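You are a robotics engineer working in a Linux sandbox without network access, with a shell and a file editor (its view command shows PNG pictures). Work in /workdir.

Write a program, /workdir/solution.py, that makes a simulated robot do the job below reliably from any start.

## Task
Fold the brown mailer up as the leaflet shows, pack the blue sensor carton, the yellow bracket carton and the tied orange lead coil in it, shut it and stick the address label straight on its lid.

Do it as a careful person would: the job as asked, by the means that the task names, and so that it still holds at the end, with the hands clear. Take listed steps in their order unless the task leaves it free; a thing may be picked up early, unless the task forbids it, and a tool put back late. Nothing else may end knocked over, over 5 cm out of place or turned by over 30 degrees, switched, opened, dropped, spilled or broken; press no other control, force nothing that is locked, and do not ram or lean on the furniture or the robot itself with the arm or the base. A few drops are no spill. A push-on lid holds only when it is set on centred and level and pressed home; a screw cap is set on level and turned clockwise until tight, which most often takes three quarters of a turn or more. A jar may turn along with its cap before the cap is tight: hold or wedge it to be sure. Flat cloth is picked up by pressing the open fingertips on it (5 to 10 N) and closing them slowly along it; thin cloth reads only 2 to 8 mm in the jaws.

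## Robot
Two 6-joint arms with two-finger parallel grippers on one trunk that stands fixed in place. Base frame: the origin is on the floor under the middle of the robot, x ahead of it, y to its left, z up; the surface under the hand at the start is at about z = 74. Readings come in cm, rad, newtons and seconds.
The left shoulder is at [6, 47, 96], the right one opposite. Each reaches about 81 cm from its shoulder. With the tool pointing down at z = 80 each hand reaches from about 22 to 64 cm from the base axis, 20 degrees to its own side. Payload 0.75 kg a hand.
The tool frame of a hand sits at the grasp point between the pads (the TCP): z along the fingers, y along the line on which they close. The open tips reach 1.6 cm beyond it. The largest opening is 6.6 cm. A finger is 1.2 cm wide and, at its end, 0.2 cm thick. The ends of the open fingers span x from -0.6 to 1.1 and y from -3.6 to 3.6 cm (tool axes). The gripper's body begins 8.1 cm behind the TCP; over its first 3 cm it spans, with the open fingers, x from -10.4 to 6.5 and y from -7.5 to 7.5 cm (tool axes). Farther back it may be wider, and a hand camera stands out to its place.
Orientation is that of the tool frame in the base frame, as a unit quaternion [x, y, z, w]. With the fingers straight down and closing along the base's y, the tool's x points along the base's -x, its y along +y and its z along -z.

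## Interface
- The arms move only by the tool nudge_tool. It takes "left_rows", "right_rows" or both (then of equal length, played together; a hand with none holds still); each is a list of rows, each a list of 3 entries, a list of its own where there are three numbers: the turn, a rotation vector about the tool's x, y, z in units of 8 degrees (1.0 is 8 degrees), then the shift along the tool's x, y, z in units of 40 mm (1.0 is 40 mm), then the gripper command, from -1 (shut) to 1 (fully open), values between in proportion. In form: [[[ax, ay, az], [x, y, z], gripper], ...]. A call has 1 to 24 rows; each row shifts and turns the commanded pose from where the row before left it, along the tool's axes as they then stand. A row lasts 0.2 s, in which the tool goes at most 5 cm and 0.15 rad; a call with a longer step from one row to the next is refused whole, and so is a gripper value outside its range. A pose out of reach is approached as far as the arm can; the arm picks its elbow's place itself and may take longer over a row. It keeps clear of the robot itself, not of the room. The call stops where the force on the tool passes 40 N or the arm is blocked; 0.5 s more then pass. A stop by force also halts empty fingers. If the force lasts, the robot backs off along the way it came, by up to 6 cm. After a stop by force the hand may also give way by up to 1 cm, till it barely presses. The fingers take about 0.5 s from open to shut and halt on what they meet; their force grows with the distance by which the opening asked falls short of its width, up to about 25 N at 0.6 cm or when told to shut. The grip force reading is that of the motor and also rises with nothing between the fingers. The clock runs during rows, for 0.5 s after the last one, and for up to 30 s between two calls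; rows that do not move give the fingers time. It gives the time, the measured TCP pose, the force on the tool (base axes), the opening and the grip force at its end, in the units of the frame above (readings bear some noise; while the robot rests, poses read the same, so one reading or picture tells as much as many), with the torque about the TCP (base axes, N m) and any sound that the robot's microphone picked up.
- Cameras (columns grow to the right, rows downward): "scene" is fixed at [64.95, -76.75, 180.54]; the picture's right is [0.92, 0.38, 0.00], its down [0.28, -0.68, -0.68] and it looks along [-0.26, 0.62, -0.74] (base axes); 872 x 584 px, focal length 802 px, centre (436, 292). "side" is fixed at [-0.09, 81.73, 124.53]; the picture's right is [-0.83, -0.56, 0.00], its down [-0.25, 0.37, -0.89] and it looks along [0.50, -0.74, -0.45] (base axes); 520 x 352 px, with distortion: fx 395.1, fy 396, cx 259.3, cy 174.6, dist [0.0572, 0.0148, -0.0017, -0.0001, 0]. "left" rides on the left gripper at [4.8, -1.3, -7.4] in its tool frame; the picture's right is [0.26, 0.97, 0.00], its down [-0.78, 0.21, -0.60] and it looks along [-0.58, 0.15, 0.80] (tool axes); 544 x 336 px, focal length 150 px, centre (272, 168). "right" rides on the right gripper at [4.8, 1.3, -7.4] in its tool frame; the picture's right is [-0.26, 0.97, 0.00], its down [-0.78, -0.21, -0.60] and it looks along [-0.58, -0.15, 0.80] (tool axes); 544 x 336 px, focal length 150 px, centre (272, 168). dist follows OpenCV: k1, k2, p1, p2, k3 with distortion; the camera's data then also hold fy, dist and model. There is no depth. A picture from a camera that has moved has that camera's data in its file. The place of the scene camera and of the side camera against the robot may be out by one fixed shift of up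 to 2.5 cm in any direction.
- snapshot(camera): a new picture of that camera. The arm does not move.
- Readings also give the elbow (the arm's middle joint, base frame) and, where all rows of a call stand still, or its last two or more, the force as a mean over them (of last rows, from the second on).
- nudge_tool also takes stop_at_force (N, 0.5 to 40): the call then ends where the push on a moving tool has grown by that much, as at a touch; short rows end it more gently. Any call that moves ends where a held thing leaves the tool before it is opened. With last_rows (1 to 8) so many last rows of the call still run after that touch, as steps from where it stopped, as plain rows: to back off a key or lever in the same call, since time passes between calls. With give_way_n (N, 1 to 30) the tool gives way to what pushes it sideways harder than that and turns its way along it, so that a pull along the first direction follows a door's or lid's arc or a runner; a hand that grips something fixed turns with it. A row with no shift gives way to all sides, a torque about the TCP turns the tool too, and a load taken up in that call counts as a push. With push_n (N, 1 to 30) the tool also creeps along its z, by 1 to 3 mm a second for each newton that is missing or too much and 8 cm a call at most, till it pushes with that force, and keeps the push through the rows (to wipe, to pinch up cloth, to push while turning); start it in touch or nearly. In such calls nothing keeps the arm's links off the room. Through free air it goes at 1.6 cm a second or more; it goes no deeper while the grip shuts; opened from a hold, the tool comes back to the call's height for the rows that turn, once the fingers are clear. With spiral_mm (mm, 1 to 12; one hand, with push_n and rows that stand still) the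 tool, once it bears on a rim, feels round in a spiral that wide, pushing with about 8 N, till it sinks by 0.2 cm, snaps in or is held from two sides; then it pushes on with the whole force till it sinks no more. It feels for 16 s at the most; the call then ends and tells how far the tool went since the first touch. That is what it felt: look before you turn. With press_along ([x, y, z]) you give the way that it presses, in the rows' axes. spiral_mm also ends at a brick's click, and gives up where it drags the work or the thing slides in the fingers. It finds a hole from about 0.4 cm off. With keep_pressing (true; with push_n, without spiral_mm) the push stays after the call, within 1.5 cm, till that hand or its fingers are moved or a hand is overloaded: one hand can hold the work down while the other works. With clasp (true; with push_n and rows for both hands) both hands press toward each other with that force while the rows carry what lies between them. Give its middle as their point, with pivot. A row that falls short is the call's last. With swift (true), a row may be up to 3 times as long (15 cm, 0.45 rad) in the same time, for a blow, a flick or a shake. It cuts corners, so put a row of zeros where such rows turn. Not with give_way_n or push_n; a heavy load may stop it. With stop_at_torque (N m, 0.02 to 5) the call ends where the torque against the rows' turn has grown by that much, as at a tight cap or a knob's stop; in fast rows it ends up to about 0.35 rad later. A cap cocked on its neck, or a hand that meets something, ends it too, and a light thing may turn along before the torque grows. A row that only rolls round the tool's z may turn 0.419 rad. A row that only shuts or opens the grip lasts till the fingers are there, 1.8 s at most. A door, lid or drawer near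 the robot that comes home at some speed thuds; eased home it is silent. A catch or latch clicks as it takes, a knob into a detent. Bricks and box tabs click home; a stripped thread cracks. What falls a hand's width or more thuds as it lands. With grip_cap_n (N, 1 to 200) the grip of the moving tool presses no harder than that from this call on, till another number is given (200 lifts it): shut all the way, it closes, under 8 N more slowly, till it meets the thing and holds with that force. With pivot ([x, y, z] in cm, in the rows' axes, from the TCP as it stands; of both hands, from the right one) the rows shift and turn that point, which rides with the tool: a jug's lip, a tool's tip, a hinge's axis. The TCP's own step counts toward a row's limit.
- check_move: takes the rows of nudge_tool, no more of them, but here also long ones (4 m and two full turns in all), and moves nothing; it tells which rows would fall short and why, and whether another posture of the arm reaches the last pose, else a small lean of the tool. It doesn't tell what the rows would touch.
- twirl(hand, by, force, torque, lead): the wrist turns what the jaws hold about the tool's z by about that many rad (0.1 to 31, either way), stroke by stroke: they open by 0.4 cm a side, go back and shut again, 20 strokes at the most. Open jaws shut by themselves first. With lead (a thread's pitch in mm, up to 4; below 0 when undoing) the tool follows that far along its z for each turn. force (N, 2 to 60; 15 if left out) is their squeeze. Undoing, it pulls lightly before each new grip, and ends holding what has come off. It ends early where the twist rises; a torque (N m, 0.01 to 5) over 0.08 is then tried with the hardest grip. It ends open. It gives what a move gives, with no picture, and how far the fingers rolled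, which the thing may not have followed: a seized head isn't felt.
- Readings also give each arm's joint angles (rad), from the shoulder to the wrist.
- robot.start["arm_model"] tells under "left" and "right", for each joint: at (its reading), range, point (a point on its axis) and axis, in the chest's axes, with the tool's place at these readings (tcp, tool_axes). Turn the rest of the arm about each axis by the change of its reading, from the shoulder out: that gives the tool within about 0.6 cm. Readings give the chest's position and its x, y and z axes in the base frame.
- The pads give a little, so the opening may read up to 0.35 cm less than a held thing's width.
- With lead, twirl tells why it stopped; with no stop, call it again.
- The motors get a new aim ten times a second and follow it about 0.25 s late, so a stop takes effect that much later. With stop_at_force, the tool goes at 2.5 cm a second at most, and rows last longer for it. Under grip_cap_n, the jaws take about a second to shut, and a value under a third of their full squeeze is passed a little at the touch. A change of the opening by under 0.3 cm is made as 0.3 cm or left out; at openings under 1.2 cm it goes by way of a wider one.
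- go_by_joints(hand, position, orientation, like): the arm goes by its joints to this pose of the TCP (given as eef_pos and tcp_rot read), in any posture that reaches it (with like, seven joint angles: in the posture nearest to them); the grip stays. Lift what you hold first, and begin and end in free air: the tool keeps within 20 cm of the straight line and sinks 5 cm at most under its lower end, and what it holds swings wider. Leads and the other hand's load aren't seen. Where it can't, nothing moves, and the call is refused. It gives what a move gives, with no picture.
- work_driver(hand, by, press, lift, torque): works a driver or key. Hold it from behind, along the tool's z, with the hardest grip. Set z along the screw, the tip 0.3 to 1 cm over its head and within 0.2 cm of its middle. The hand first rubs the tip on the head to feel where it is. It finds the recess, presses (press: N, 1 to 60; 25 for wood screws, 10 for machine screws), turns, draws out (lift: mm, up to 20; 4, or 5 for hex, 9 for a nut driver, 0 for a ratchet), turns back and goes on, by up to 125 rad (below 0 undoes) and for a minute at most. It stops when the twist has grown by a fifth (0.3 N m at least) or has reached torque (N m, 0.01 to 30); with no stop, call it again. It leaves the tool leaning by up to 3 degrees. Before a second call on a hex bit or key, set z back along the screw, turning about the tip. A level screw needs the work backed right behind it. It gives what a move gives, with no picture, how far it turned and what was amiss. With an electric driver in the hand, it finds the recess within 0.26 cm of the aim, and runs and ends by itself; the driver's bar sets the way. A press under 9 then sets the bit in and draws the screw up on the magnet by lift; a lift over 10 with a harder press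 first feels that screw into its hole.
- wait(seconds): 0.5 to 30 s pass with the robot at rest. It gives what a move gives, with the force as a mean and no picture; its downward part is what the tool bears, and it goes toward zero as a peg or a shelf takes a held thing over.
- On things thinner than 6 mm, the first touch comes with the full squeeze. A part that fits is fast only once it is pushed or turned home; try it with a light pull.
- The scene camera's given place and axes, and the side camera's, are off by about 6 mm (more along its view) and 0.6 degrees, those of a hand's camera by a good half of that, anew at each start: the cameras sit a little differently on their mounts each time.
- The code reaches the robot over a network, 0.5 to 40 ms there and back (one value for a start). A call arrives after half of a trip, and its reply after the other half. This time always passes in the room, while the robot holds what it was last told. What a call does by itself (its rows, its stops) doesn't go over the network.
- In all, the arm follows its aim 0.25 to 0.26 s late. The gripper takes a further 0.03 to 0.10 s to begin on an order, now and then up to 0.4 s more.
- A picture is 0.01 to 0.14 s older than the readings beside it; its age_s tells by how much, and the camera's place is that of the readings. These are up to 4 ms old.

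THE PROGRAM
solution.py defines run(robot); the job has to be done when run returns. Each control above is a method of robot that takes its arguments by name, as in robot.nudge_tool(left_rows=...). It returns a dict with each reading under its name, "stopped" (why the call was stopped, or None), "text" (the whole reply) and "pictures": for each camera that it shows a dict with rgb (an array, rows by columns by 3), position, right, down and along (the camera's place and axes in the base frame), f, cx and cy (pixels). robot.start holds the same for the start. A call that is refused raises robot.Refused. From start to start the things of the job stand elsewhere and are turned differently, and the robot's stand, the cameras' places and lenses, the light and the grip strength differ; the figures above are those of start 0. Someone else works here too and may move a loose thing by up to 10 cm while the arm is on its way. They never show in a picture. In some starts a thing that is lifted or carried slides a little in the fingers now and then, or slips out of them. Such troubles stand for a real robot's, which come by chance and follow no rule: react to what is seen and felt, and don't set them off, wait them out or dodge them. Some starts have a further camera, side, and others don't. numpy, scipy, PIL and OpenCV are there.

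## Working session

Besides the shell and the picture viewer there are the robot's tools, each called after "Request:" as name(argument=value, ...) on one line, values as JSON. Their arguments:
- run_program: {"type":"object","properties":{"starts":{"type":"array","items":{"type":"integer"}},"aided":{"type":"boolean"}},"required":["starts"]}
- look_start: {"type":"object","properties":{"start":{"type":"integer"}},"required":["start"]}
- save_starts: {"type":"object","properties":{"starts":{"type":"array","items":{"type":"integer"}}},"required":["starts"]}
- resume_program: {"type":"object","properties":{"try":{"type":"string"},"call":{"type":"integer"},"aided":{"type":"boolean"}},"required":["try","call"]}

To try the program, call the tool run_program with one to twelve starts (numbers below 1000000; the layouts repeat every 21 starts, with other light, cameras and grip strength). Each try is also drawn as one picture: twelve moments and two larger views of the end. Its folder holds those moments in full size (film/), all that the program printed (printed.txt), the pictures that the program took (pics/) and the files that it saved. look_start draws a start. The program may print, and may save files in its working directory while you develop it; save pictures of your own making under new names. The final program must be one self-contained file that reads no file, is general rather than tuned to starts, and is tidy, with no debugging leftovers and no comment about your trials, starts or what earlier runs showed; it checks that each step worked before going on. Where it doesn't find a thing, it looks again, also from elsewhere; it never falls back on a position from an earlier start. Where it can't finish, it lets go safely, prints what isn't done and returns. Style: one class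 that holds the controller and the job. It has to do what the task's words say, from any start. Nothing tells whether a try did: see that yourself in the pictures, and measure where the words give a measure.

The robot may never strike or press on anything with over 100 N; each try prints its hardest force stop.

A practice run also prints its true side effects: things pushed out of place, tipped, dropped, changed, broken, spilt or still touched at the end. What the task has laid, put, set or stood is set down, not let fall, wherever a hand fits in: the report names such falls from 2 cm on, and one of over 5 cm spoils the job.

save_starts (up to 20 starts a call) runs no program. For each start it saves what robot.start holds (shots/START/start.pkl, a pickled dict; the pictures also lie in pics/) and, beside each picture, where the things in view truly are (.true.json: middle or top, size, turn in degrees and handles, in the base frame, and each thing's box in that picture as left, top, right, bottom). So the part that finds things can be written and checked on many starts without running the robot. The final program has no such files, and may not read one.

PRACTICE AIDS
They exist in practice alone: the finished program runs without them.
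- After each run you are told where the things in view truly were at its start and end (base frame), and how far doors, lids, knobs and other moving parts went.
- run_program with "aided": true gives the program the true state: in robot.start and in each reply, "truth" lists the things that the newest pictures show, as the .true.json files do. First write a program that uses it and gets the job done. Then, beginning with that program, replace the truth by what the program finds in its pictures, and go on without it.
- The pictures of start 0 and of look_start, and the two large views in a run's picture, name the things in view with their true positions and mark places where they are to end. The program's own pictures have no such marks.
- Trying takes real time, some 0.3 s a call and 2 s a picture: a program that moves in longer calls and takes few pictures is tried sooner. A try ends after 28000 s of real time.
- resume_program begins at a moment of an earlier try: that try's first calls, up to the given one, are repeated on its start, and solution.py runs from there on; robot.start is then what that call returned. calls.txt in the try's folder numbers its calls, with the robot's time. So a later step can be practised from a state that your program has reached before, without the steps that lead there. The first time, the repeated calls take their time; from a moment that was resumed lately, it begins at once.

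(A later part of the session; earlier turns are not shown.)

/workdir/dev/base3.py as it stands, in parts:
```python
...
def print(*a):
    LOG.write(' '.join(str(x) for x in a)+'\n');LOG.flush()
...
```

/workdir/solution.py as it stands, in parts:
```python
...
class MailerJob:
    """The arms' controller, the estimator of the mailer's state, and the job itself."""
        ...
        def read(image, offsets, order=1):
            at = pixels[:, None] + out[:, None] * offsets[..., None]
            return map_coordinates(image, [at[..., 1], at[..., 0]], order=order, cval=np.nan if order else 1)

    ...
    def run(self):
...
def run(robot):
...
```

```bash
cd /workdir/src; cat p6.py p7.py
```

```text
    # ------------------------------------------------------------------ label

    def find_label(self):
        """Look over the right of the bench for the label on its feeder. Its middle and axes (base frame), or None."""
        for x, y in ((39, -35), (31, -36), (48, -36), (40, -27), (40, -44)):
            spot = np.array([x, y, LABEL_Z])
            self.move({RIGHT: [dict(p=self.tip(RIGHT) * [1, 1, 0] + 20 * UP), self.from_base(dict(self.gaze(spot, 16, tool(-90, 10)), sweep=True))]})
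            seen = self.see_label(self.snap(RIGHT), spot, np.eye(3), 17)
            if seen:
                return seen
        return None

    def see_label(self, view, near, axes, within):
        """The label's middle and axes (base frame), if it lies in that plane within that far of that place."""
        disc = cv2.getStructuringElement(cv2.MORPH_ELLIPSE, (int(view['f'] / max(self.project(view, near)[1], 10)) * 2 + 1,) * 2)
        for light in (.3, 0, -.3, -.6):
            white, solid = (view['light'] > light) & (np.abs(view['warm'] - .02) < .12), np.zeros(view['warm'].shape, 'u1')
            cv2.drawContours(solid, cv2.findContours(white.astype('u1'), cv2.RETR_EXTERNAL, cv2.CHAIN_APPROX_NONE)[0], -1, 1, -1)
            for middle, size, own in self.patches(view, cv2.morphologyEx(solid, cv2.MORPH_OPEN, disc), near, axes):
                if np.linalg.norm(middle - near) < within and np.abs(np.divide(size, LABEL_SIZE) - 1).max() < .13:
                    return self.fit_label(view, middle, own)
        return None

    def fit_label(self, view, middle, axes):
        """Refine the label's place by its four edges; its known size tells how far off it is."""
        eye, offsets = self.camera(view, self.state)[0], np.arange(-.6, .61, .03)
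        normals = np.repeat([U, -U, V, -V], 12, 0)
        points = (normals + np.cross(UP, normals) * np.tile(np.linspace(-.8, .8, 12), 4)[:, None]) * [*LABEL_SIZE, 0] / 2
        gradient = np.c_[normals[:, :2], np.cross(points, normals)[:, 2], (points * normals).sum(1)]
        for _ in range(2):
            at = self.project(view, middle + (points[:, None] + normals[:, None] * offsets[:, None]) @ axes.T)[0]
            profile = map_coordinates(view['rgb'][..., 2].astype('f4'), [at[..., 1], at[..., 0]], order=1)
            miss, change = offsets[4:-4][(profile[:, :-8] - profile[:, 8:]).argmax(1)], np.zeros(4)
            for scale in (1, .3, .1, .05, .05):
                weight = 1 / (1 + np.square((miss - gradient @ change) / scale))
                change = np.linalg.solve(gradient.T * weight @ gradient, gradient.T * weight @ miss)
            middle, axes = eye + (middle + axes[:, :2] @ change[:2] - eye) / (1 + change[3]), axes @ spin(UP, change[2])
        self.log('  label', middle, np.degrees(np.arctan2(-axes[0, 1], axes[1, 1])).round(1), np.median(np.abs(miss - gradient @ change)).round(2))  #D
        return middle, axes

    @staticmethod
    def label_grip(lean, swing):
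        """Tool axes in the label's own: leaning toward its far end, and swung about the closing line."""
        return tool(-90, lean) @ turn(V, swing)

    def label_attitude(self, middle, axes):
        """The lean and swing in which the hand best gets at the label's free end."""
        def room(lean, swing):
            frame, tip = axes @ self.label_grip(lean, swing), middle + axes @ [-4.4, 0, -1]
            body = tip + np.array([(x, y, -z) for x in (-2.6, 2.6) for y, z in ((4.5, 6.7), (6, 8.8), (6, 11.3), (.5, 22))]) @ frame.T
            q = np.array([inverse(RIGHT, tip + axes @ shift - frame @ [0, 2.5, TIP], frame) for shift in ([0, 0, 0], [-2, 2, 5], [4, 0, 10])])
            return min(np.maximum(body[:, 0] - BASE_FRONT, body[:, 2] - BASE_TOP).min() / 8, q[:, 4].min() - .3,
                       ([2.95, 2.4, 2.75] - np.abs(q[:, [2, 3, 5]])).min())

        return max(((lean, swing) for lean in range(25, 56, 3) for swing in (-15, -8, 0, 8, 15)),
                   key=lambda pair: min(room(*pair), .08) * 600 + pair[0] - abs(pair[1]) / 4)

    def take_label(self, middle, axes):
        """Scoop the label's free end up, pinch it and peel it off its feeder. The tool's swing."""
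        lean, swing = self.label_attitude(middle, axes)

        def at(along, up, **way):
            return self.from_base(dict(way, p=middle + axes @ [along, 0, up], finger=1, R=axes @ self.label_grip(lean, swing)))

        self.move({RIGHT: [at(-5.5, 9, gap=OPEN, sweep=True), at(-5.5, 4.5), dict(rows=2)]}, step=1.3)
        middle, axes = self.see_label(self.snap(RIGHT), middle, axes, 3) or (middle, axes)
        slope = np.tan(np.radians(lean))
        back, low = -4.5 - slope / 2, -.5 - .65 / slope
        self.move({RIGHT: [at(back, 2, gap=5), at(back, -.3, step=.6), at(-4.2, low, step=.4)]})
        self.move({RIGHT: [at(-3.3, low - .2), at(-2.9, -.3), at(-2.6, .6), dict(gap=0, finger=1, rows=7), dict(rows=3)]}, step=.3, free=False)
        self.lab('pinched')  #D
        self.move({RIGHT: [at(-2.2, 1.4), at(-1.2, 3), at(.2, 5.5), at(.2, 9, step=1)]}, step=.35, free=False)
        return swing

    def lay_label(self, swing):
        """Bring the label over the lid, see how it sits in the fingers, and lay it down far end first."""
        square, slant = turn(UP, 90), turn(V, 25)
        frame = square @ self.label_grip(65, swing)
        hover = LABEL_PLACE + [0, -2, 5.2]
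        self.move({RIGHT: [dict(R=square @ self.label_grip(8, swing), p=self.tip(RIGHT) * [1, 1, 0] + 19 * UP, sweep=True),
                           dict(p=hover + [6, -2, 5], R=square @ self.label_grip(30, swing)), dict(p=hover + 3 * UP, R=frame)],
                   LEFT: self.gaze([3.5, 1, LID_TOP + 1], 11, inward(LEFT, 30, 180, pitch=-10))})
        self.go(RIGHT, hover, step=.6)
        view = self.snap(LEFT)
        self.absorb(view)
        to_base, tip = self.mailer_frame()[1], self.tip(RIGHT)
        seen = self.see_label(view, self.world(tip + square @ slant @ (2.3 * U)), to_base @ square @ slant, 3)
        self.lab('hover')  #D
        if not seen:
            return False
        middle, axes = self.local(seen[0]), to_base.T @ seen[1]
        mend = square @ slant @ axes.T
        frame, arm = mend @ frame, mend @ (tip - middle) - square @ slant @ (4 * U)
        end, length = LABEL_PLACE + 4 * V, -arm @ square @ slant[:, 0]
        self.log('arm', arm, length, Rotation.from_matrix(mend).as_rotvec(degrees=True))  #D
        self.move({RIGHT: [dict(p=end + arm + .8 * UP, R=frame, step=.5), dict(p=end + arm, step=.3)]}, free=False)
        self.lab('touch')  #D
        self.move({RIGHT: [dict(p=end + turn(U, angle) @ arm, rows=2) for angle in (6, 12, 18)]}, free=False)
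        self.lab('laid')  #D
        self.move({LEFT: [dict(p=LABEL_PLACE + [0, 2.8, 3], R=inward(LEFT, 35, 0), gap=0), dict(p=LABEL_PLACE + [0, 2.8, .6], step=.6)]})
        self.land(LEFT, LABEL_PLACE + 2.8 * V)
        self.go(LEFT, F=-10 * UP, rows=3, free=False)
        self.lab('pressed')  #D
        self.ck('pressed')  #D
        self.move({RIGHT: [dict(gap=2.5, finger=1, rows=5), dict(rows=2)]}, free=False)
        self.lab('opened')  #D
        tip = self.tip(RIGHT, 1)
        self.go(RIGHT, tip - 5 * V + .5 * UP, finger=1, step=.4, free=False)
        self.go(RIGHT, tip - 4 * V + 6 * UP, square @ self.label_grip(40, swing))
        self.rise(LEFT)
        return True

    def rub_label(self):
        """Dab the whole label down, from the end that is stuck toward the other."""
        self.move({RIGHT: dict(p=[16, -8, 15], R=inward(RIGHT, 25), gap=OPEN), LEFT: dict(p=LABEL_PLACE + [0, 3, 1.5])})
        for v in (3.3, 1.7, 0, -1.7, -3.3):
            spots = [LABEL_PLACE + [u, v, 0] for u in (0, -2.2, 2.2)]
            self.move({LEFT: [way for spot in spots for way in (
                dict(p=spot + 1.3 * UP), dict(p=spot, rows=2), dict(F=-8 * UP), dict(rows=2), dict(p=spot + 1.3 * UP, F=[0, 0, 0], rows=2))]},
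                free=False)
        self.rise(LEFT, height=12)

    # ------------------------------------------------------------------ goods

    def find_goods(self, *names):
        """Look over the bench from one place after another until these things are found."""
        missing = list(names)
        for x, y in ((46, 36), (46, 46), (54, 30), (46, 58), (40, 16), (36, 0)):
            self.rise(LEFT, height=10)
            self.move({LEFT: [dict(p=self.tip(LEFT) * [1, 1, 0] + 24 * UP), self.from_base(self.gaze([x, y, BENCH_Z], 24, tool(90)))]}, step=4)
            self.views.append(self.snap(LEFT))
            seen = {name: self.see_goods(self.views[-1], name) for name in missing}
            self.goods.update({name: pose for name, pose in seen.items() if pose})
            missing = [name for name in missing if not seen[name]]
            self.told(*names)  #D
            if not missing:
                return
        raise RuntimeError(f'the {missing[0]} is nowhere to be seen')

    def choose_grip(self, name, any_grip):
        """How best to take a thing: its own axes, and the tool's in them. None if it is out of reach."""
        (middle, axes), (length, width, _), options = self.goods[name], GOODS[name][0], []
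        attitudes = [(14, 0)] + [(pitch, lean) for lean in (0, -12, 12, -22, 22) for pitch in (0, 28, -14, -28)] * any_grip
        for bearing in range(0, 360, 180 if length > width else 20):
            for pitch, lean in attitudes:
                own, grip = axes @ turn(UP, bearing), inward(LEFT, lean, 90, pitch=pitch)
                frame = own @ grip
                spot = middle + own @ GOODS[name][1][0] - TIP * frame[:, 2]
                postures = [self.solve(LEFT, self.local(spot + up * UP), self.mailer_frame()[1].T @ frame) for up in (0, 9)]
                if all(q is not None and q[1] < 1.1 and q[2] > .45 and q[4] > .3 and abs(q[5]) < 2.65 for q in postures):
                    options.append((np.linalg.norm(middle - 14 * frame[:, 0] - FREE) + abs(pitch - 14) / 4 + abs(lean), own, grip))
        return min(options, key=lambda option: option[0])[1:] if options else None

    def ferry(self, p, frame, height, carrying=False):
        """Take the left hand across the bench to above p (base frame), turning it where there is room."""
        self.settle(LEFT)
        start, end, level = self.world(self.tip(LEFT)), np.array(p, float), BENCH_Z + height
        ways = [dict(p=start), dict(p=start + .6 * (FREE - start)), dict(p=end + .5 * (FREE - end), R=frame), dict(p=end)]
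        for way in ways:
            way['p'][2] = level
        return self.move({LEFT: [self.from_base(way) for way in ways]}, step=2.5, carrying=carrying)

    def pick(self, name, any_grip):
        """Take a thing after a close look at it. The tool's axes in its own, or None if the jaws are empty."""
        (length, width, _), (point, gap, _), _ = GOODS[name]
        for _ in range(3):
            choice, expected = self.choose_grip(name, any_grip), self.goods[name][0]
            if not choice:
                return None
            planned, grip = choice
            self.ferry(expected + planned @ point, planned @ grip, 9)
            self.go(LEFT, self.tip(LEFT) * [1, 1, 0] + 5 * UP, gap=OPEN, step=1)
            seen = self.see_goods(self.snap(LEFT), name)
            if not seen:
                return None
            middle, axes = self.goods[name] = seen
            own = planned if length == width else axes @ turn(UP, 180 * (axes[:, 0] @ planned[:, 0] < 0))
            self.told(name)  #D
            if np.linalg.norm(middle - expected) < 3 and own[:, 0] @ planned[:, 0] > .95:
                break
        spot = self.local(middle + own @ point) * [1, 1, 0]
        self.go(LEFT, spot + 3 * UP, self.mailer_frame()[1].T @ own @ grip, gap=gap, step=.7)
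        self.go(LEFT, spot + (spot - self.tip(LEFT)) * [.5, .5, 0] + .5 * UP, step=.7)
        self.move({LEFT: [dict(gap=0, rows=5), dict(rows=2)]}, free=False)
        self.rep('gripped', LEFT)  #D
        if self.opening(LEFT) > .4:
            return grip
        self.let_go(LEFT, gap, 9)
        return None

    def set_down(self, name, spot, slide=0.):
        """Lower the carried thing until the fingertips are at that spot, let it go, and see where it lies."""
        if self.opening(LEFT) > .3:
            beside = spot + slide * U
            for up in (4, 2.5, .3):
                self.move({LEFT: dict(p=beside + up * UP, step=.8)}, free=up > 2, carrying=True)
                self.rep('lower', LEFT)  #D
            self.move({LEFT: dict(p=spot + (beside - self.tip(LEFT)) * [.6, .6, 0], step=.4, rows=2)}, free=False, carrying=True)
            self.rep('set down', LEFT)  #D
            self.peek('', 'left');self.told(name)  #D
        tip, frame = self.tip(LEFT), self.pose(LEFT)[1]
        self.move({LEFT: [dict(gap=GOODS[name][1][2], rows=4), dict(rows=1), dict(p=tip - 3 * frame[:, 2], step=1)]}, free=False)
        self.go(LEFT, (tip - 8 * frame[:, 2]) * [1, 1, 0] + 9 * UP, gap=OPEN)
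        seen = self.see_goods(self.snap(LEFT), name)
        if seen:
            self.goods[name] = seen
            self.told(name)  #D
        else:
            self.find_goods(name)

    def park(self, name):
        """Move a thing to a clear spot on the left of the bench."""
        bench, card, white = self.plan(self.views)
        clear = cv2.distanceTransform(self.cleaned(bench > card + white, 7, cv2.MORPH_CLOSE).astype('u1'), cv2.DIST_L2, 3) * CELL
        for other, (middle, _) in self.goods.items():
            clear = np.minimum(clear, np.linalg.norm(PLAN - middle, axis=2) - 4 + 99 * (other == name))
        x, y = PLAN[..., 0], PLAN[..., 1]
        merit = 10 * np.minimum(clear, 6.5) - np.abs(x - self.goods[name][0][0]) / 4 - y - 999 * ((y < 48) | (y > 66) | (np.abs(x - 44) > 11))
        spot, own = PLAN.reshape(-1, 3)[merit.argmax()], turn(UP, -20)
        grip = self.pick(name, True)
        if grip is None:
            self.find_goods(name)
        else:
            spot = spot + own @ GOODS[name][1][0]
            self.ferry(spot, own @ grip, 4, True)
            self.set_down(name, self.local(spot) + .5 * UP)

    def in_mailer(self, name):
        return (np.abs(self.local(self.goods[name][0])[:2]) < (7, 4)).all()

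    def pack(self, name):
        """Put a thing in its place in the mailer."""
        u, v, slide, lean = GOODS[name][2]
        for _ in range(5):
            if not self.choose_grip(name, False):
                self.park(name)
            elif self.pick(name, False) is None:
                self.find_goods(name)
            else:
                spot = [u, v, CARD + .5 - lean / 40] + GOODS[name][1][0]
                if self.ferry(self.world(spot + slide * U), self.mailer_frame()[1] @ inward(LEFT, lean, 90, pitch=14), 8.5, True):
                    self.expect(shift=.4, yaw=1.5)
                    self.look(LEFT)
                self.set_down(name, spot, slide)
            if self.in_mailer(name):
                return
        raise RuntimeError(f'the {name} did not get into the mailer')
```

```bash
cd /workdir/src; cat p8.py dev.py xj.py mk.py ed.py; cat ../S ../L
```

```text
    # ------------------------------------------------------------------ the job

    def gaze_both(self, middle, u, v, distance, side, lean):
        """Bring each hand's camera to bear on a spot on its own side of a place (base frame)."""
        self.move({hand: self.from_base(self.gaze(middle + SQUARE @ [hand * u, v, 0], distance, SQUARE @ inward(hand, lean, side)))
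                   for hand in NAME})

    def rest(self, hand):
        """Take a hand up and out to its own side."""
        self.move({hand: [dict(p=self.tip(hand) * [1, 1, 0] + max(self.tip(hand)[2], 16) * UP, F=[0, 0, 0]),
                          self.from_base(dict(p=[34, 3 - hand * 24, BENCH_Z + 20], R=SQUARE @ inward(hand, 20), gap=OPEN))]})

    def locate_blank(self, views):
        """Find the flat blank anywhere on the bench: in these views or, failing that, in new ones."""
        for y in (0, 8, -8, None):
            found = self.find_blank(views)
            if found:
                self.state[PLACE] = found
                self.expect(shift=2.5, yaw=4)
                return
            if y is not None:
                self.gaze_both(np.array([36, y, BENCH_Z]), 15, 0, 26, -90, 5)
                views = [self.snap(hand) for hand in NAME]
        raise RuntimeError('the blank is nowhere to be seen')

    def survey(self):
        """Find the blank, learn from it where the hands truly are, and find the goods."""
        self.views = [self.prepare(hand, dict(self.last['pictures'][NAME[hand]])) for hand in NAME]
        self.measure_bench(self.views)
        self.locate_blank(self.views)
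        for posture in ((15, 0, 24, -90, 5), (15, 3, 20, 0, 10), (13, 0, 20, 90, 5), (15, -3, 22, 0, 15), (6, 3, 16, -90, 25), (2, -5, 20, -90, 45)):
            self.gaze_both(np.clip(self.world(5 * V), [36, -5, 0], [max(self.leaflet - 24, 37), 8, 99]), *posture)
            views = [self.snap(hand) for hand in NAME]
            for view in views:
                self.sight_fingertips(view)
                if not self.absorb(view):
                    self.locate_blank(views)
                    self.absorb(view)
            self.views += views
        self.measure_bench(self.views[2:])
        self.log('bench', self.bench_edge, self.leaflet)  #D
        self.rest(RIGHT)
        self.find_goods(*GOODS)

    def overview(self, flat=False):
        """Look at the mailer with both hands; where it is not as expected, search more widely. The views."""
        for attempt in range(3):
            self.gaze_both(self.world(4 * V * flat + 2 * UP), 9, -4 - 2 * flat, 15 + 5 * attempt, -90, 40)
            views = [self.snap(hand) for hand in NAME]
            if sum([self.absorb(view) for view in views]) > (attempt < 1):
                return views
            if flat:
                self.locate_blank(views)
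            else:
                self.expect(shift=1 + 3 * attempt, yaw=3 + 6 * attempt)
        raise RuntimeError('the mailer is not where it should be')

    def starting_x(self):
        return np.clip(min(self.leaflet - 28.5, max(self.bench_edge + 9, 32)), 30, 36.3)

    def working_x(self):
        return np.clip(self.bench_edge + 10, 41, 43.5)

    def clear_bench(self):
        """Move the goods out of the way of the folding, and to where they can be taken for packing."""
        pivots = np.array([self.world(4 * V)[:2], [self.working_x() + 4, 6], [self.starting_x() + 4, 9]])
        for name in sorted(GOODS, key=lambda name: -self.goods[name][0][1]) * 3:
            place = self.goods[name][0][:2]
            in_the_way = np.linalg.norm(pivots - place, axis=1).min() < 29.5 or abs(place[0] - self.working_x()) < 10 and place[1] < 46
            if in_the_way or not self.choose_grip(name, False):
                self.park(name)

    def place_blank(self):
        """Drag the blank square to the robot, its lid just short of the leaflet."""
        goal = np.array([self.starting_x(), 9, -np.pi / 2])
        for _ in range(8):
            self.overview(flat=True)
            miss = goal - self.state[PLACE]
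            if np.abs(miss[:2]).max() < 1.2 and abs(wrap(miss[2])) < .07:
                self.state[PLACE[2]] = goal[2] - wrap(miss[2])
                return
            self.drag(*goal[:2])
        raise RuntimeError('the blank would not slide to its place')

    def raise_wall(self, end):
        """Stand the back (+1) or the front (-1) wall up."""
        wall, ear = WALL[end], WALL[end] + ' ear'
        for _ in range(4):
            frame = inward(RIGHT, 0, 90, pitch=10 * (self.state[PLACE[0]] > 37))
            self.go(RIGHT, [9, -2, 12], frame, gap=OPEN)
            self.hold(RIGHT, 5.6, -1.5, frame, OPEN)
            self.expect(shift=.2, yaw=1)
            self.inspect(LEFT, [-10, 5 * end, 0])
            angle = self.pinch_ear(end)
            if angle:
                self.crank_wall(end, angle, self.working_x(), 6)
                self.expect({wall: 90, (ear, LEFT): -12 - 8 * end, (ear, RIGHT): -30 - 12 * end}, 8, shift=.7, yaw=3)
                self.expect({'lid': 0}, 3)
            else:
                self.let_go(LEFT)
                self.expect({(ear, LEFT): 15}, 15, shift=.5, yaw=2)
            self.rise(RIGHT, height=13)
            self.overview()
            self.peek()  #D
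            if self.angle(wall) > 70:
                return
            if self.angle(wall) > 15:
                break
        raise RuntimeError(f'the {wall} wall does not stand')

    def fold_ears(self, hand):
        """Fold both ears of a side in, while the other hand holds the other side's flap down."""
        frame, ends = inward(-hand, 12, 180), list(WALL)
        for _ in range(3):
            self.go(-hand, [-hand * 19, -2, 12], frame, gap=OPEN)
            self.hold(-hand, -hand * 18.5, 0, frame, OPEN)
            for end in ends:
                self.fold_ear(hand, end)
                self.expect({(WALL[end] + ' ear', hand): 86}, 5, shift=.3, yaw=1)
            self.expect({name: self.angle(name) - 3 for name in WALL.values()}, 5)
            self.rise(-hand)
            views = self.overview()
            ends = [end for end in WALL if self.sticks_out((WALL[end] + ' ear', hand), views)]
            self.log('ears out', ends)  #D
            if not ends:
                return
        raise RuntimeError(f'a {NAME[hand]} ear does not stay in')

    def take_front(self, hand):
        for _ in range(3):
            if self.pinch_front(hand):
                return
            self.let_go(hand)
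            self.expect({'front': self.angle('front')}, 6, shift=1, yaw=3)
            self.overview()
        raise RuntimeError('the front wall could not be gripped')

    def lock_side(self, hand):
        """Roll a side wall over its ears and lock it, while the other hand holds the mailer by its front wall."""
        flap, raised, self.clicks = [(part, hand) for part in ('outer', 'ridge', 'inner')], False, 0
        for _ in range(4):
            self.take_front(-hand)
            self.slide(-hand, *((39.5, 11.3) if hand == RIGHT else (44, 4)))
            self.expect({'front': 89}, 2, shift=.5, yaw=2)
            self.inspect(hand, [hand * 11, -3, 2])
            if not raised:
                self.get_under(hand, 21.3 if hand == LEFT else 9.5)
            raised |= self.roll_wall(hand, ROLL_AGAIN if raised else ROLL_OVER) > .6
            if self.clicks:
                break
            self.let_go(-hand)
            self.expect(zip(flap, np.multiply(raised, (60, 45, 75))), 5 + 15 * raised, shift=1, yaw=3)
            self.expect({wall: self.angle(wall) - 2 for wall in WALL.values()}, 5)
            self.overview()
        else:
            raise RuntimeError(f'the {NAME[hand]} wall did not lock')
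        self.expect({**dict(zip(flap, (90, 80, 99))), ('front ear', hand): 90, ('back ear', hand): 90}, .5)
        if hand == RIGHT:
            self.rest(hand)
            self.slide(-hand, 39.5, 2.5)
        self.let_go(-hand)
        self.expect({'back': 88}, 3, shift=.5, yaw=1.5)
        self.overview()

    def pack_goods(self):
        self.packing = True
        self.rest(RIGHT)
        for name in GOODS:
            self.pack(name)
        self.ferry(FREE, SQUARE @ inward(LEFT, 10, 180), 14)

    def view_lid(self, angles, spread, hands=(LEFT,)):
        """Look at the lid, expecting its creases to stand near these angles."""
        self.expect(angles, spread, shift=.8, yaw=3)
        self.move({hand: self.gaze([hand * 5, -2, 7], 14, inward(hand, 42)) for hand in hands})
        self.look(*hands)

    def fold_tuck(self):
        for _ in range(3):
            self.view_lid({'lid': 0}, 2, NAME)
            if self.crease_tuck(LEFT):
                self.expect({'tuck': 46}, 6, shift=.5, yaw=1)
                self.go(LEFT, [-16, 0, 24], inward(LEFT, 25, 0))
                return
        raise RuntimeError('the tuck could not be gripped')

    def shut(self):
        """Put the wings in, and shut the lid with the tuck inside the front wall."""
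        for _ in range(5):
            if self.lid_angle() > 40:
                self.pin_lid(RIGHT)
            elif not self.enter_wings():
                self.view_lid({name: self.angle(name) for name in ('lid', ('wing', LEFT), ('wing', RIGHT))}, 6, NAME)
                continue
            self.view_lid({name: self.angle(name) for name in ('lid', 'tuck')}, 5)
            self.ck('wings')  #D
            self.close_lid(LEFT)
            self.go(RIGHT, [20, -3, 16], inward(RIGHT, 20))
            self.view_lid({'lid': 70, 'tuck': 85}, 15, NAME)
            self.peek()  #D
            if self.lid_angle() > 66 and self.press_lid(LEFT):
                self.expect({'tuck': 89}, 1)
                self.view_lid({'lid': 91}, 3)
                if self.lid_angle() > 83:
                    return
            if self.lid_angle() < 40:
                self.view_lid({('wing', hand): 55 for hand in NAME}, 10, NAME)
        raise RuntimeError('the lid is not shut')

    def stick_label(self):
        """Take the label off its feeder, stick it on the lid, and check that it sits straight."""
        for _ in range(3):
            seen = self.find_label()
            if not seen:
                raise RuntimeError('the label is not on its feeder')
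            self.lab('found')  #D
            swing = self.take_label(*seen)
            self.ck('label')  #D
            if self.lay_label(swing):
                break
        else:
            raise RuntimeError('the label could not be peeled off')
        self.rub_label()
        self.move({LEFT: self.gaze(LABEL_PLACE, 12, inward(LEFT, 25))})
        view, axes = self.snap(LEFT), self.mailer_frame()[1] @ turn(UP, 90)
        self.absorb(view)
        seen = self.see_label(view, self.world(LABEL_PLACE), axes, 3)
        self.lab('end')  #D
        if not seen or abs(seen[1][:, 0] @ axes[:, 1]) > .1:
            raise RuntimeError('the label is not seen straight on the lid')

    def steps(self):
        return (('find the blank and the goods', self.survey), ('move the goods aside', self.clear_bench),
                ('lay the blank square', self.place_blank),
                ('raise the back wall', lambda: self.raise_wall(1)), ('raise the front wall', lambda: self.raise_wall(-1)),
                ('fold the left ears in', lambda: self.fold_ears(LEFT)), ('fold the right ears in', lambda: self.fold_ears(RIGHT)),
                ('lock the left wall', lambda: self.lock_side(LEFT)), ('lock the right wall', lambda: self.lock_side(RIGHT)),
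                ('pack the goods', self.pack_goods), ('crease the tuck', self.fold_tuck), ('shut the lid', self.shut),
                ('stick the label on', self.stick_label))

    def withdraw(self, hand):
        """Set down what a hand still carries, let go, and take the hand clear."""
        self.settle(hand)
        if not self.gap[hand] and self.opening(hand) > 1:
            self.go(hand, self.tip(hand) * [1, 1, 0] + UP, step=.6, free=False)
        self.let_go(hand, min(self.opening(hand) + 2, OPEN))
        self.rest(hand)

    def run(self):
        left = list(self.steps())
        try:
            while left:
                left[0][1]()
                del left[0]
            print('The mailer is folded, packed, shut and labelled.')
        except (RuntimeError, self.robot.Refused) as trouble:
            print(f'Stopped: {trouble}. Not done:', ', '.join(what for what, _ in left))
        for hand in NAME:
            try:
                self.withdraw(hand)
            except (RuntimeError, self.robot.Refused) as trouble:
                print(f'The {NAME[hand]} hand stays where it is: {trouble}.')

    # dev harness
    def log(self,*a):
        with open('log.txt','a') as f: f.write(' '.join(str(x) for x in a)+'\n')
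    def heard(self):
        s=[v for k,v in self.last.items() if 'sound' in k or 'hear' in k]
        if s: self.log('   SOUND',self.robot.n,s)
    def short(self,n): return n if isinstance(n,str) else n[0].replace('front ','f').replace('back ','b')+'LR'[n[1]>0]
    def true_state(self):
        th={t['name']:t for t in self.robot.truth};m=th.get('brown mailer');ang={}
        for n in CREASE:
            k=n if isinstance(n,str) else NAME[n[1]]+' '+n[0]
            k=k.replace('outer','outer wall').replace('inner','inner wall').replace('ridge','wall top').replace('wing','lid wing').replace('tuck','tuck flap')
            if k in('front','back'):k+=' wall'
            if 'brown mailer '+k in th: ang[n]=th['brown mailer '+k]['now']
        return m,ang
    def tell(self,tag=''):
        m,ang=self.true_state()
        if m: self.log(f' #{self.robot.n} pic{self.robot.pics} {tag} TRUE',m['centre'][:2],m['yaw'],'tilt %s'%m['tilt'] if m['tilt'] else '',' '.join(f'{self.short(n)}={a:.0f}' for n,a in ang.items() if abs(a)>1.5 and not(getattr(self,"quiet",0) and n not in("lid","tuck") and n[0]!="wing")))
    def peek(self,tag='',cam='scene'):
        self.robot.snapshot(camera=cam)
        if getattr(self,'quiet',0):
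            T={t['name']:t for t in self.robot.truth}
            for c in('left','right'):
                if not all('brown mailer '+k in T for k in('lid','tuck flap','left lid wing','right lid wing')):
                    self.robot.snapshot(camera=c);T.update({t['name']:t for t in self.robot.truth})
            self.robot.truth=list(T.values())
        self.tell(tag)
    def seen(self,view,state,miss,fits):
        m,ang=self.true_state();im=cv2.resize(np.ascontiguousarray(view['rgb'][...,::-1]),None,fx=2,fy=2,interpolation=cv2.INTER_CUBIC)
        for P,c in zip(self.dbg,((0,0,255),(0,255,0))):
            for p in P: cv2.circle(im,tuple(int(x) for x in np.clip(p*2+1,-99,2000)),1,c,-1)
        os.makedirs('fit',exist_ok=True);cv2.imwrite('fit/%03d.jpg'%self.robot.pics,im)
        e=state[PLACE]*[1,1,180/np.pi]
        self.log(f' look pic{self.robot.pics} {NAME[view["hand"]][0]}','ok' if fits else 'BAD',len(miss),'%.2f'%(np.median(np.abs(miss)) if len(miss) else 9),e.round(1),('err %s'%(e-[*m['centre'][:2],m['yaw']]).round(1)) if m else '',
            ' '.join(f'{self.short(n)}={np.degrees(state[i]):.0f}'+(f'({ang[n]:.0f})' if n in ang else '') for n,i in CREASE.items() if abs(state[i])>.06 or abs(ang.get(n,0))>3))
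    def rep(self,tag,*hands,finger=0):
        for h in hands:
            self.log(f'  {self.robot.n} t={self.last["time"]:.0f} {tag} {NAME[h][0]} tip',self.tip(h,finger).round(1),'err',(self.pose(h)[0]-self.pose(h,self.aim[h])[0]).round(1),'F',self.felt(h).round(0),'gap',self.opening(h),self.last[NAME[h]+'_finger_force'])
    def cheat(self):
        m,ang=self.true_state();self.state[PLACE]=[*m['centre'][:2],np.radians(m['yaw'])]
    def ck(self,name):
        d={k:v for k,v in self.__dict__.items() if k not in('robot','last','dbg','views','tips')};d['views']=[];d['tips']=[]
        pickle.dump((self.robot.n,self.robot.pics,d),open(f'ck_{name}.pkl','wb'));self.log('== ck',name,self.robot.n,'t=%.0f'%self.last['time'])

import os,pickle,base64,zlib,traceback
np.set_printoptions(precision=2,suppress=True,linewidth=200)
class Rec:
    def __init__(s,r):
        s._r=r;s.start=r.start;s.Refused=r.Refused;s._f=open('rec.pkl','wb');s.n=0;s.pics=0;s.truth=r.start.get('truth',[])
    def __getattr__(s,n):
        def f(**kw):
            out=getattr(s._r,n)(**kw);s.n+=1
            if out.get('pictures'): s.pics+=1;s.truth=out.get('truth',[])
            pickle.dump((s.n,n,kw,{k:v for k,v in out.items() if k!='pictures'}),s._f);s._f.flush();return out
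        return f
def run(robot):
    r=Rec(robot)
    if RESUME:
        b=MailerJob.__new__(MailerJob);r.n,r.pics,d=pickle.loads(zlib.decompress(base64.b64decode(RESUME)));b.clicks=0;b.packing=False;b.slack={};b.__dict__.update(d);b.robot=r
        b.last=robot.start if 'left_eef_pos' in robot.start else r.wait(seconds=.5)
    else: b=MailerJob(r)
    try: experiment(b)
    except Exception: b.log('EXC',*[l.strip() for l in traceback.format_exc().split('\n') if 'File' in l or 'Error' in l or 'Refused' in l][1:])
    b.log('end t=%.0f calls %d'%(b.last['time'],r.n))
def told(b,*names):
    for n in names:
        t=[t for t in b.robot.truth if n in t['name']]
        if n in b.goods:
            m,a=b.goods[n];b.log('  goods',b.robot.n,'pic',b.robot.pics,n[:6],m[:2].round(1),getattr(b,'fits',''),*(('err',(m-t[0]['centre'])[:2].round(1),round((np.degrees(np.arctan2(a[1,0],a[0,0]))-t[0]['yaw'])%180-90),'z',t[0]['centre'][2],'tilt',t[0]['tilt'],'loc',b.local(t[0]['centre'])[:2].round(1)) if t else ()))
def lab(b,tag='',cams=()):
    for c in cams: b.robot.snapshot(camera=c)
    t=[t for t in b.robot.truth if t['name']=='address label']
    b.log(' ',b.robot.n,'label',tag,[[v for k,v in x.items() if k not in('name','box','size')] for x in t],'F',b.felt(RIGHT).round(),'gap',b.opening(RIGHT),'err',(b.pose(RIGHT)[0]-b.pose(RIGHT,b.aim[RIGHT])[0]).round(1))
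MailerJob.told=told;MailerJob.lab=lab
def experiment(b,upto=UPTO):
    for i,(what,step) in list(enumerate(b.steps()))[getattr(b,'stage',0):upto]:
        b.log('##',i,what);b.quiet=i>9;step();b.stage=i+1;b.ck('s%d'%(i+1))
    if upto>12:
        for h in NAME: b.withdraw(h)
        b.log('DONE')
# mk.py exp.py[:upto] [run_prefix ckname]
import sys,glob,base64,zlib,pickle
src=''.join(open(f).read() for f in sorted(glob.glob('/workdir/src/p[0-9].py')))+open('/workdir/src/dev.py').read()
res='';x,_,upto=sys.argv[1].partition(':')
if len(sys.argv)>2:
    f=glob.glob(f'/workdir/runs/{sys.argv[2]}*/ck_{sys.argv[3]}.pkl')[0];raw=open(f,'rb').read();res=base64.b64encode(zlib.compress(raw)).decode();print(f,'call',pickle.loads(raw)[0],len(res))
open('/workdir/solution.py','w').write(src+f'RESUME={res!r}\nUPTO={upto or 13}\n'+open(x).read())
compile(open('/workdir/solution.py').read(),'s','exec')
import re
def sub(f,a,b,n=1):
    s=open(f).read();assert s.count(a)>=1,(f,a);open(f,'w').write(s.replace(a,b) if n==0 else s.replace(a,b,n))
def fn(f,name,new):
    s=open(f).read();m=re.search(r'    (@staticmethod\n    )?def '+name+r'\(.*?(?=\n    def |\n    @static|\n    # ---|\Z)',s,re.S);assert m,name
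    open(f,'w').write(s[:m.start()]+new.strip('\n')+'\n'*bool(new.strip())+s[m.end()+(not new.strip()):])
#!/bin/bash
# summary of runs with prefix
for d in /workdir/runs/$1*; do echo "== $(basename $d) $(grep '^## ' $d/log.txt | tail -1) | $(grep -E '^end|^DONE' $d/log.txt | tr '\n' ' ') BAD=$(grep -c BAD $d/log.txt) stops=$(grep -c '!!!' $d/log.txt)"; grep -E '^EXC' $d/log.txt | sed -E 's/File "solution.py", line ([0-9]+), in /\1:/g' | cut -c1-260; done
#!/bin/bash
# L [width] [run] [from-pattern]
d=$(ls -d /workdir/runs/$2* | tail -1); echo $d; sed -n "/${3:-.}/,\$p" $d/log.txt | grep -v -E "glide|lever|  land | land " | sed -E 's/; the commanded.*//; s/ +/ /g; s/File "solution.py", line ([0-9]+), in /\1:/g' | cut -c1-${1:-170}
```

```bash
cd /workdir/src; cat > fin.py <<'E'
import glob,re
src=''.join(open(f).read() for f in sorted(glob.glob('/workdir/src/p[0-9].py')))
src=''.join(l for l in src.splitlines(True) if not l.rstrip().endswith('#D'))
src=src.rstrip('\n')+'\n\n\ndef run(robot):\n    MailerJob(robot).run()\n'
assert not re.search(r'self\.(log|rep|peek|ck|told|lab|seen|heard|dbg|tips|fits)\b',src)
compile(src,'s','exec');open('/workdir/solution.py','w').write(src);print(len(src.splitlines()),'lines')
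E
python3 fin.py; python3 -m pyflakes ../solution.py 2>&1 | head; python3 mk.py xj.py; cp -r /workdir/src /tmp/src_078
```

```text
1514 lines
python3.13: No module named pyflakes
```

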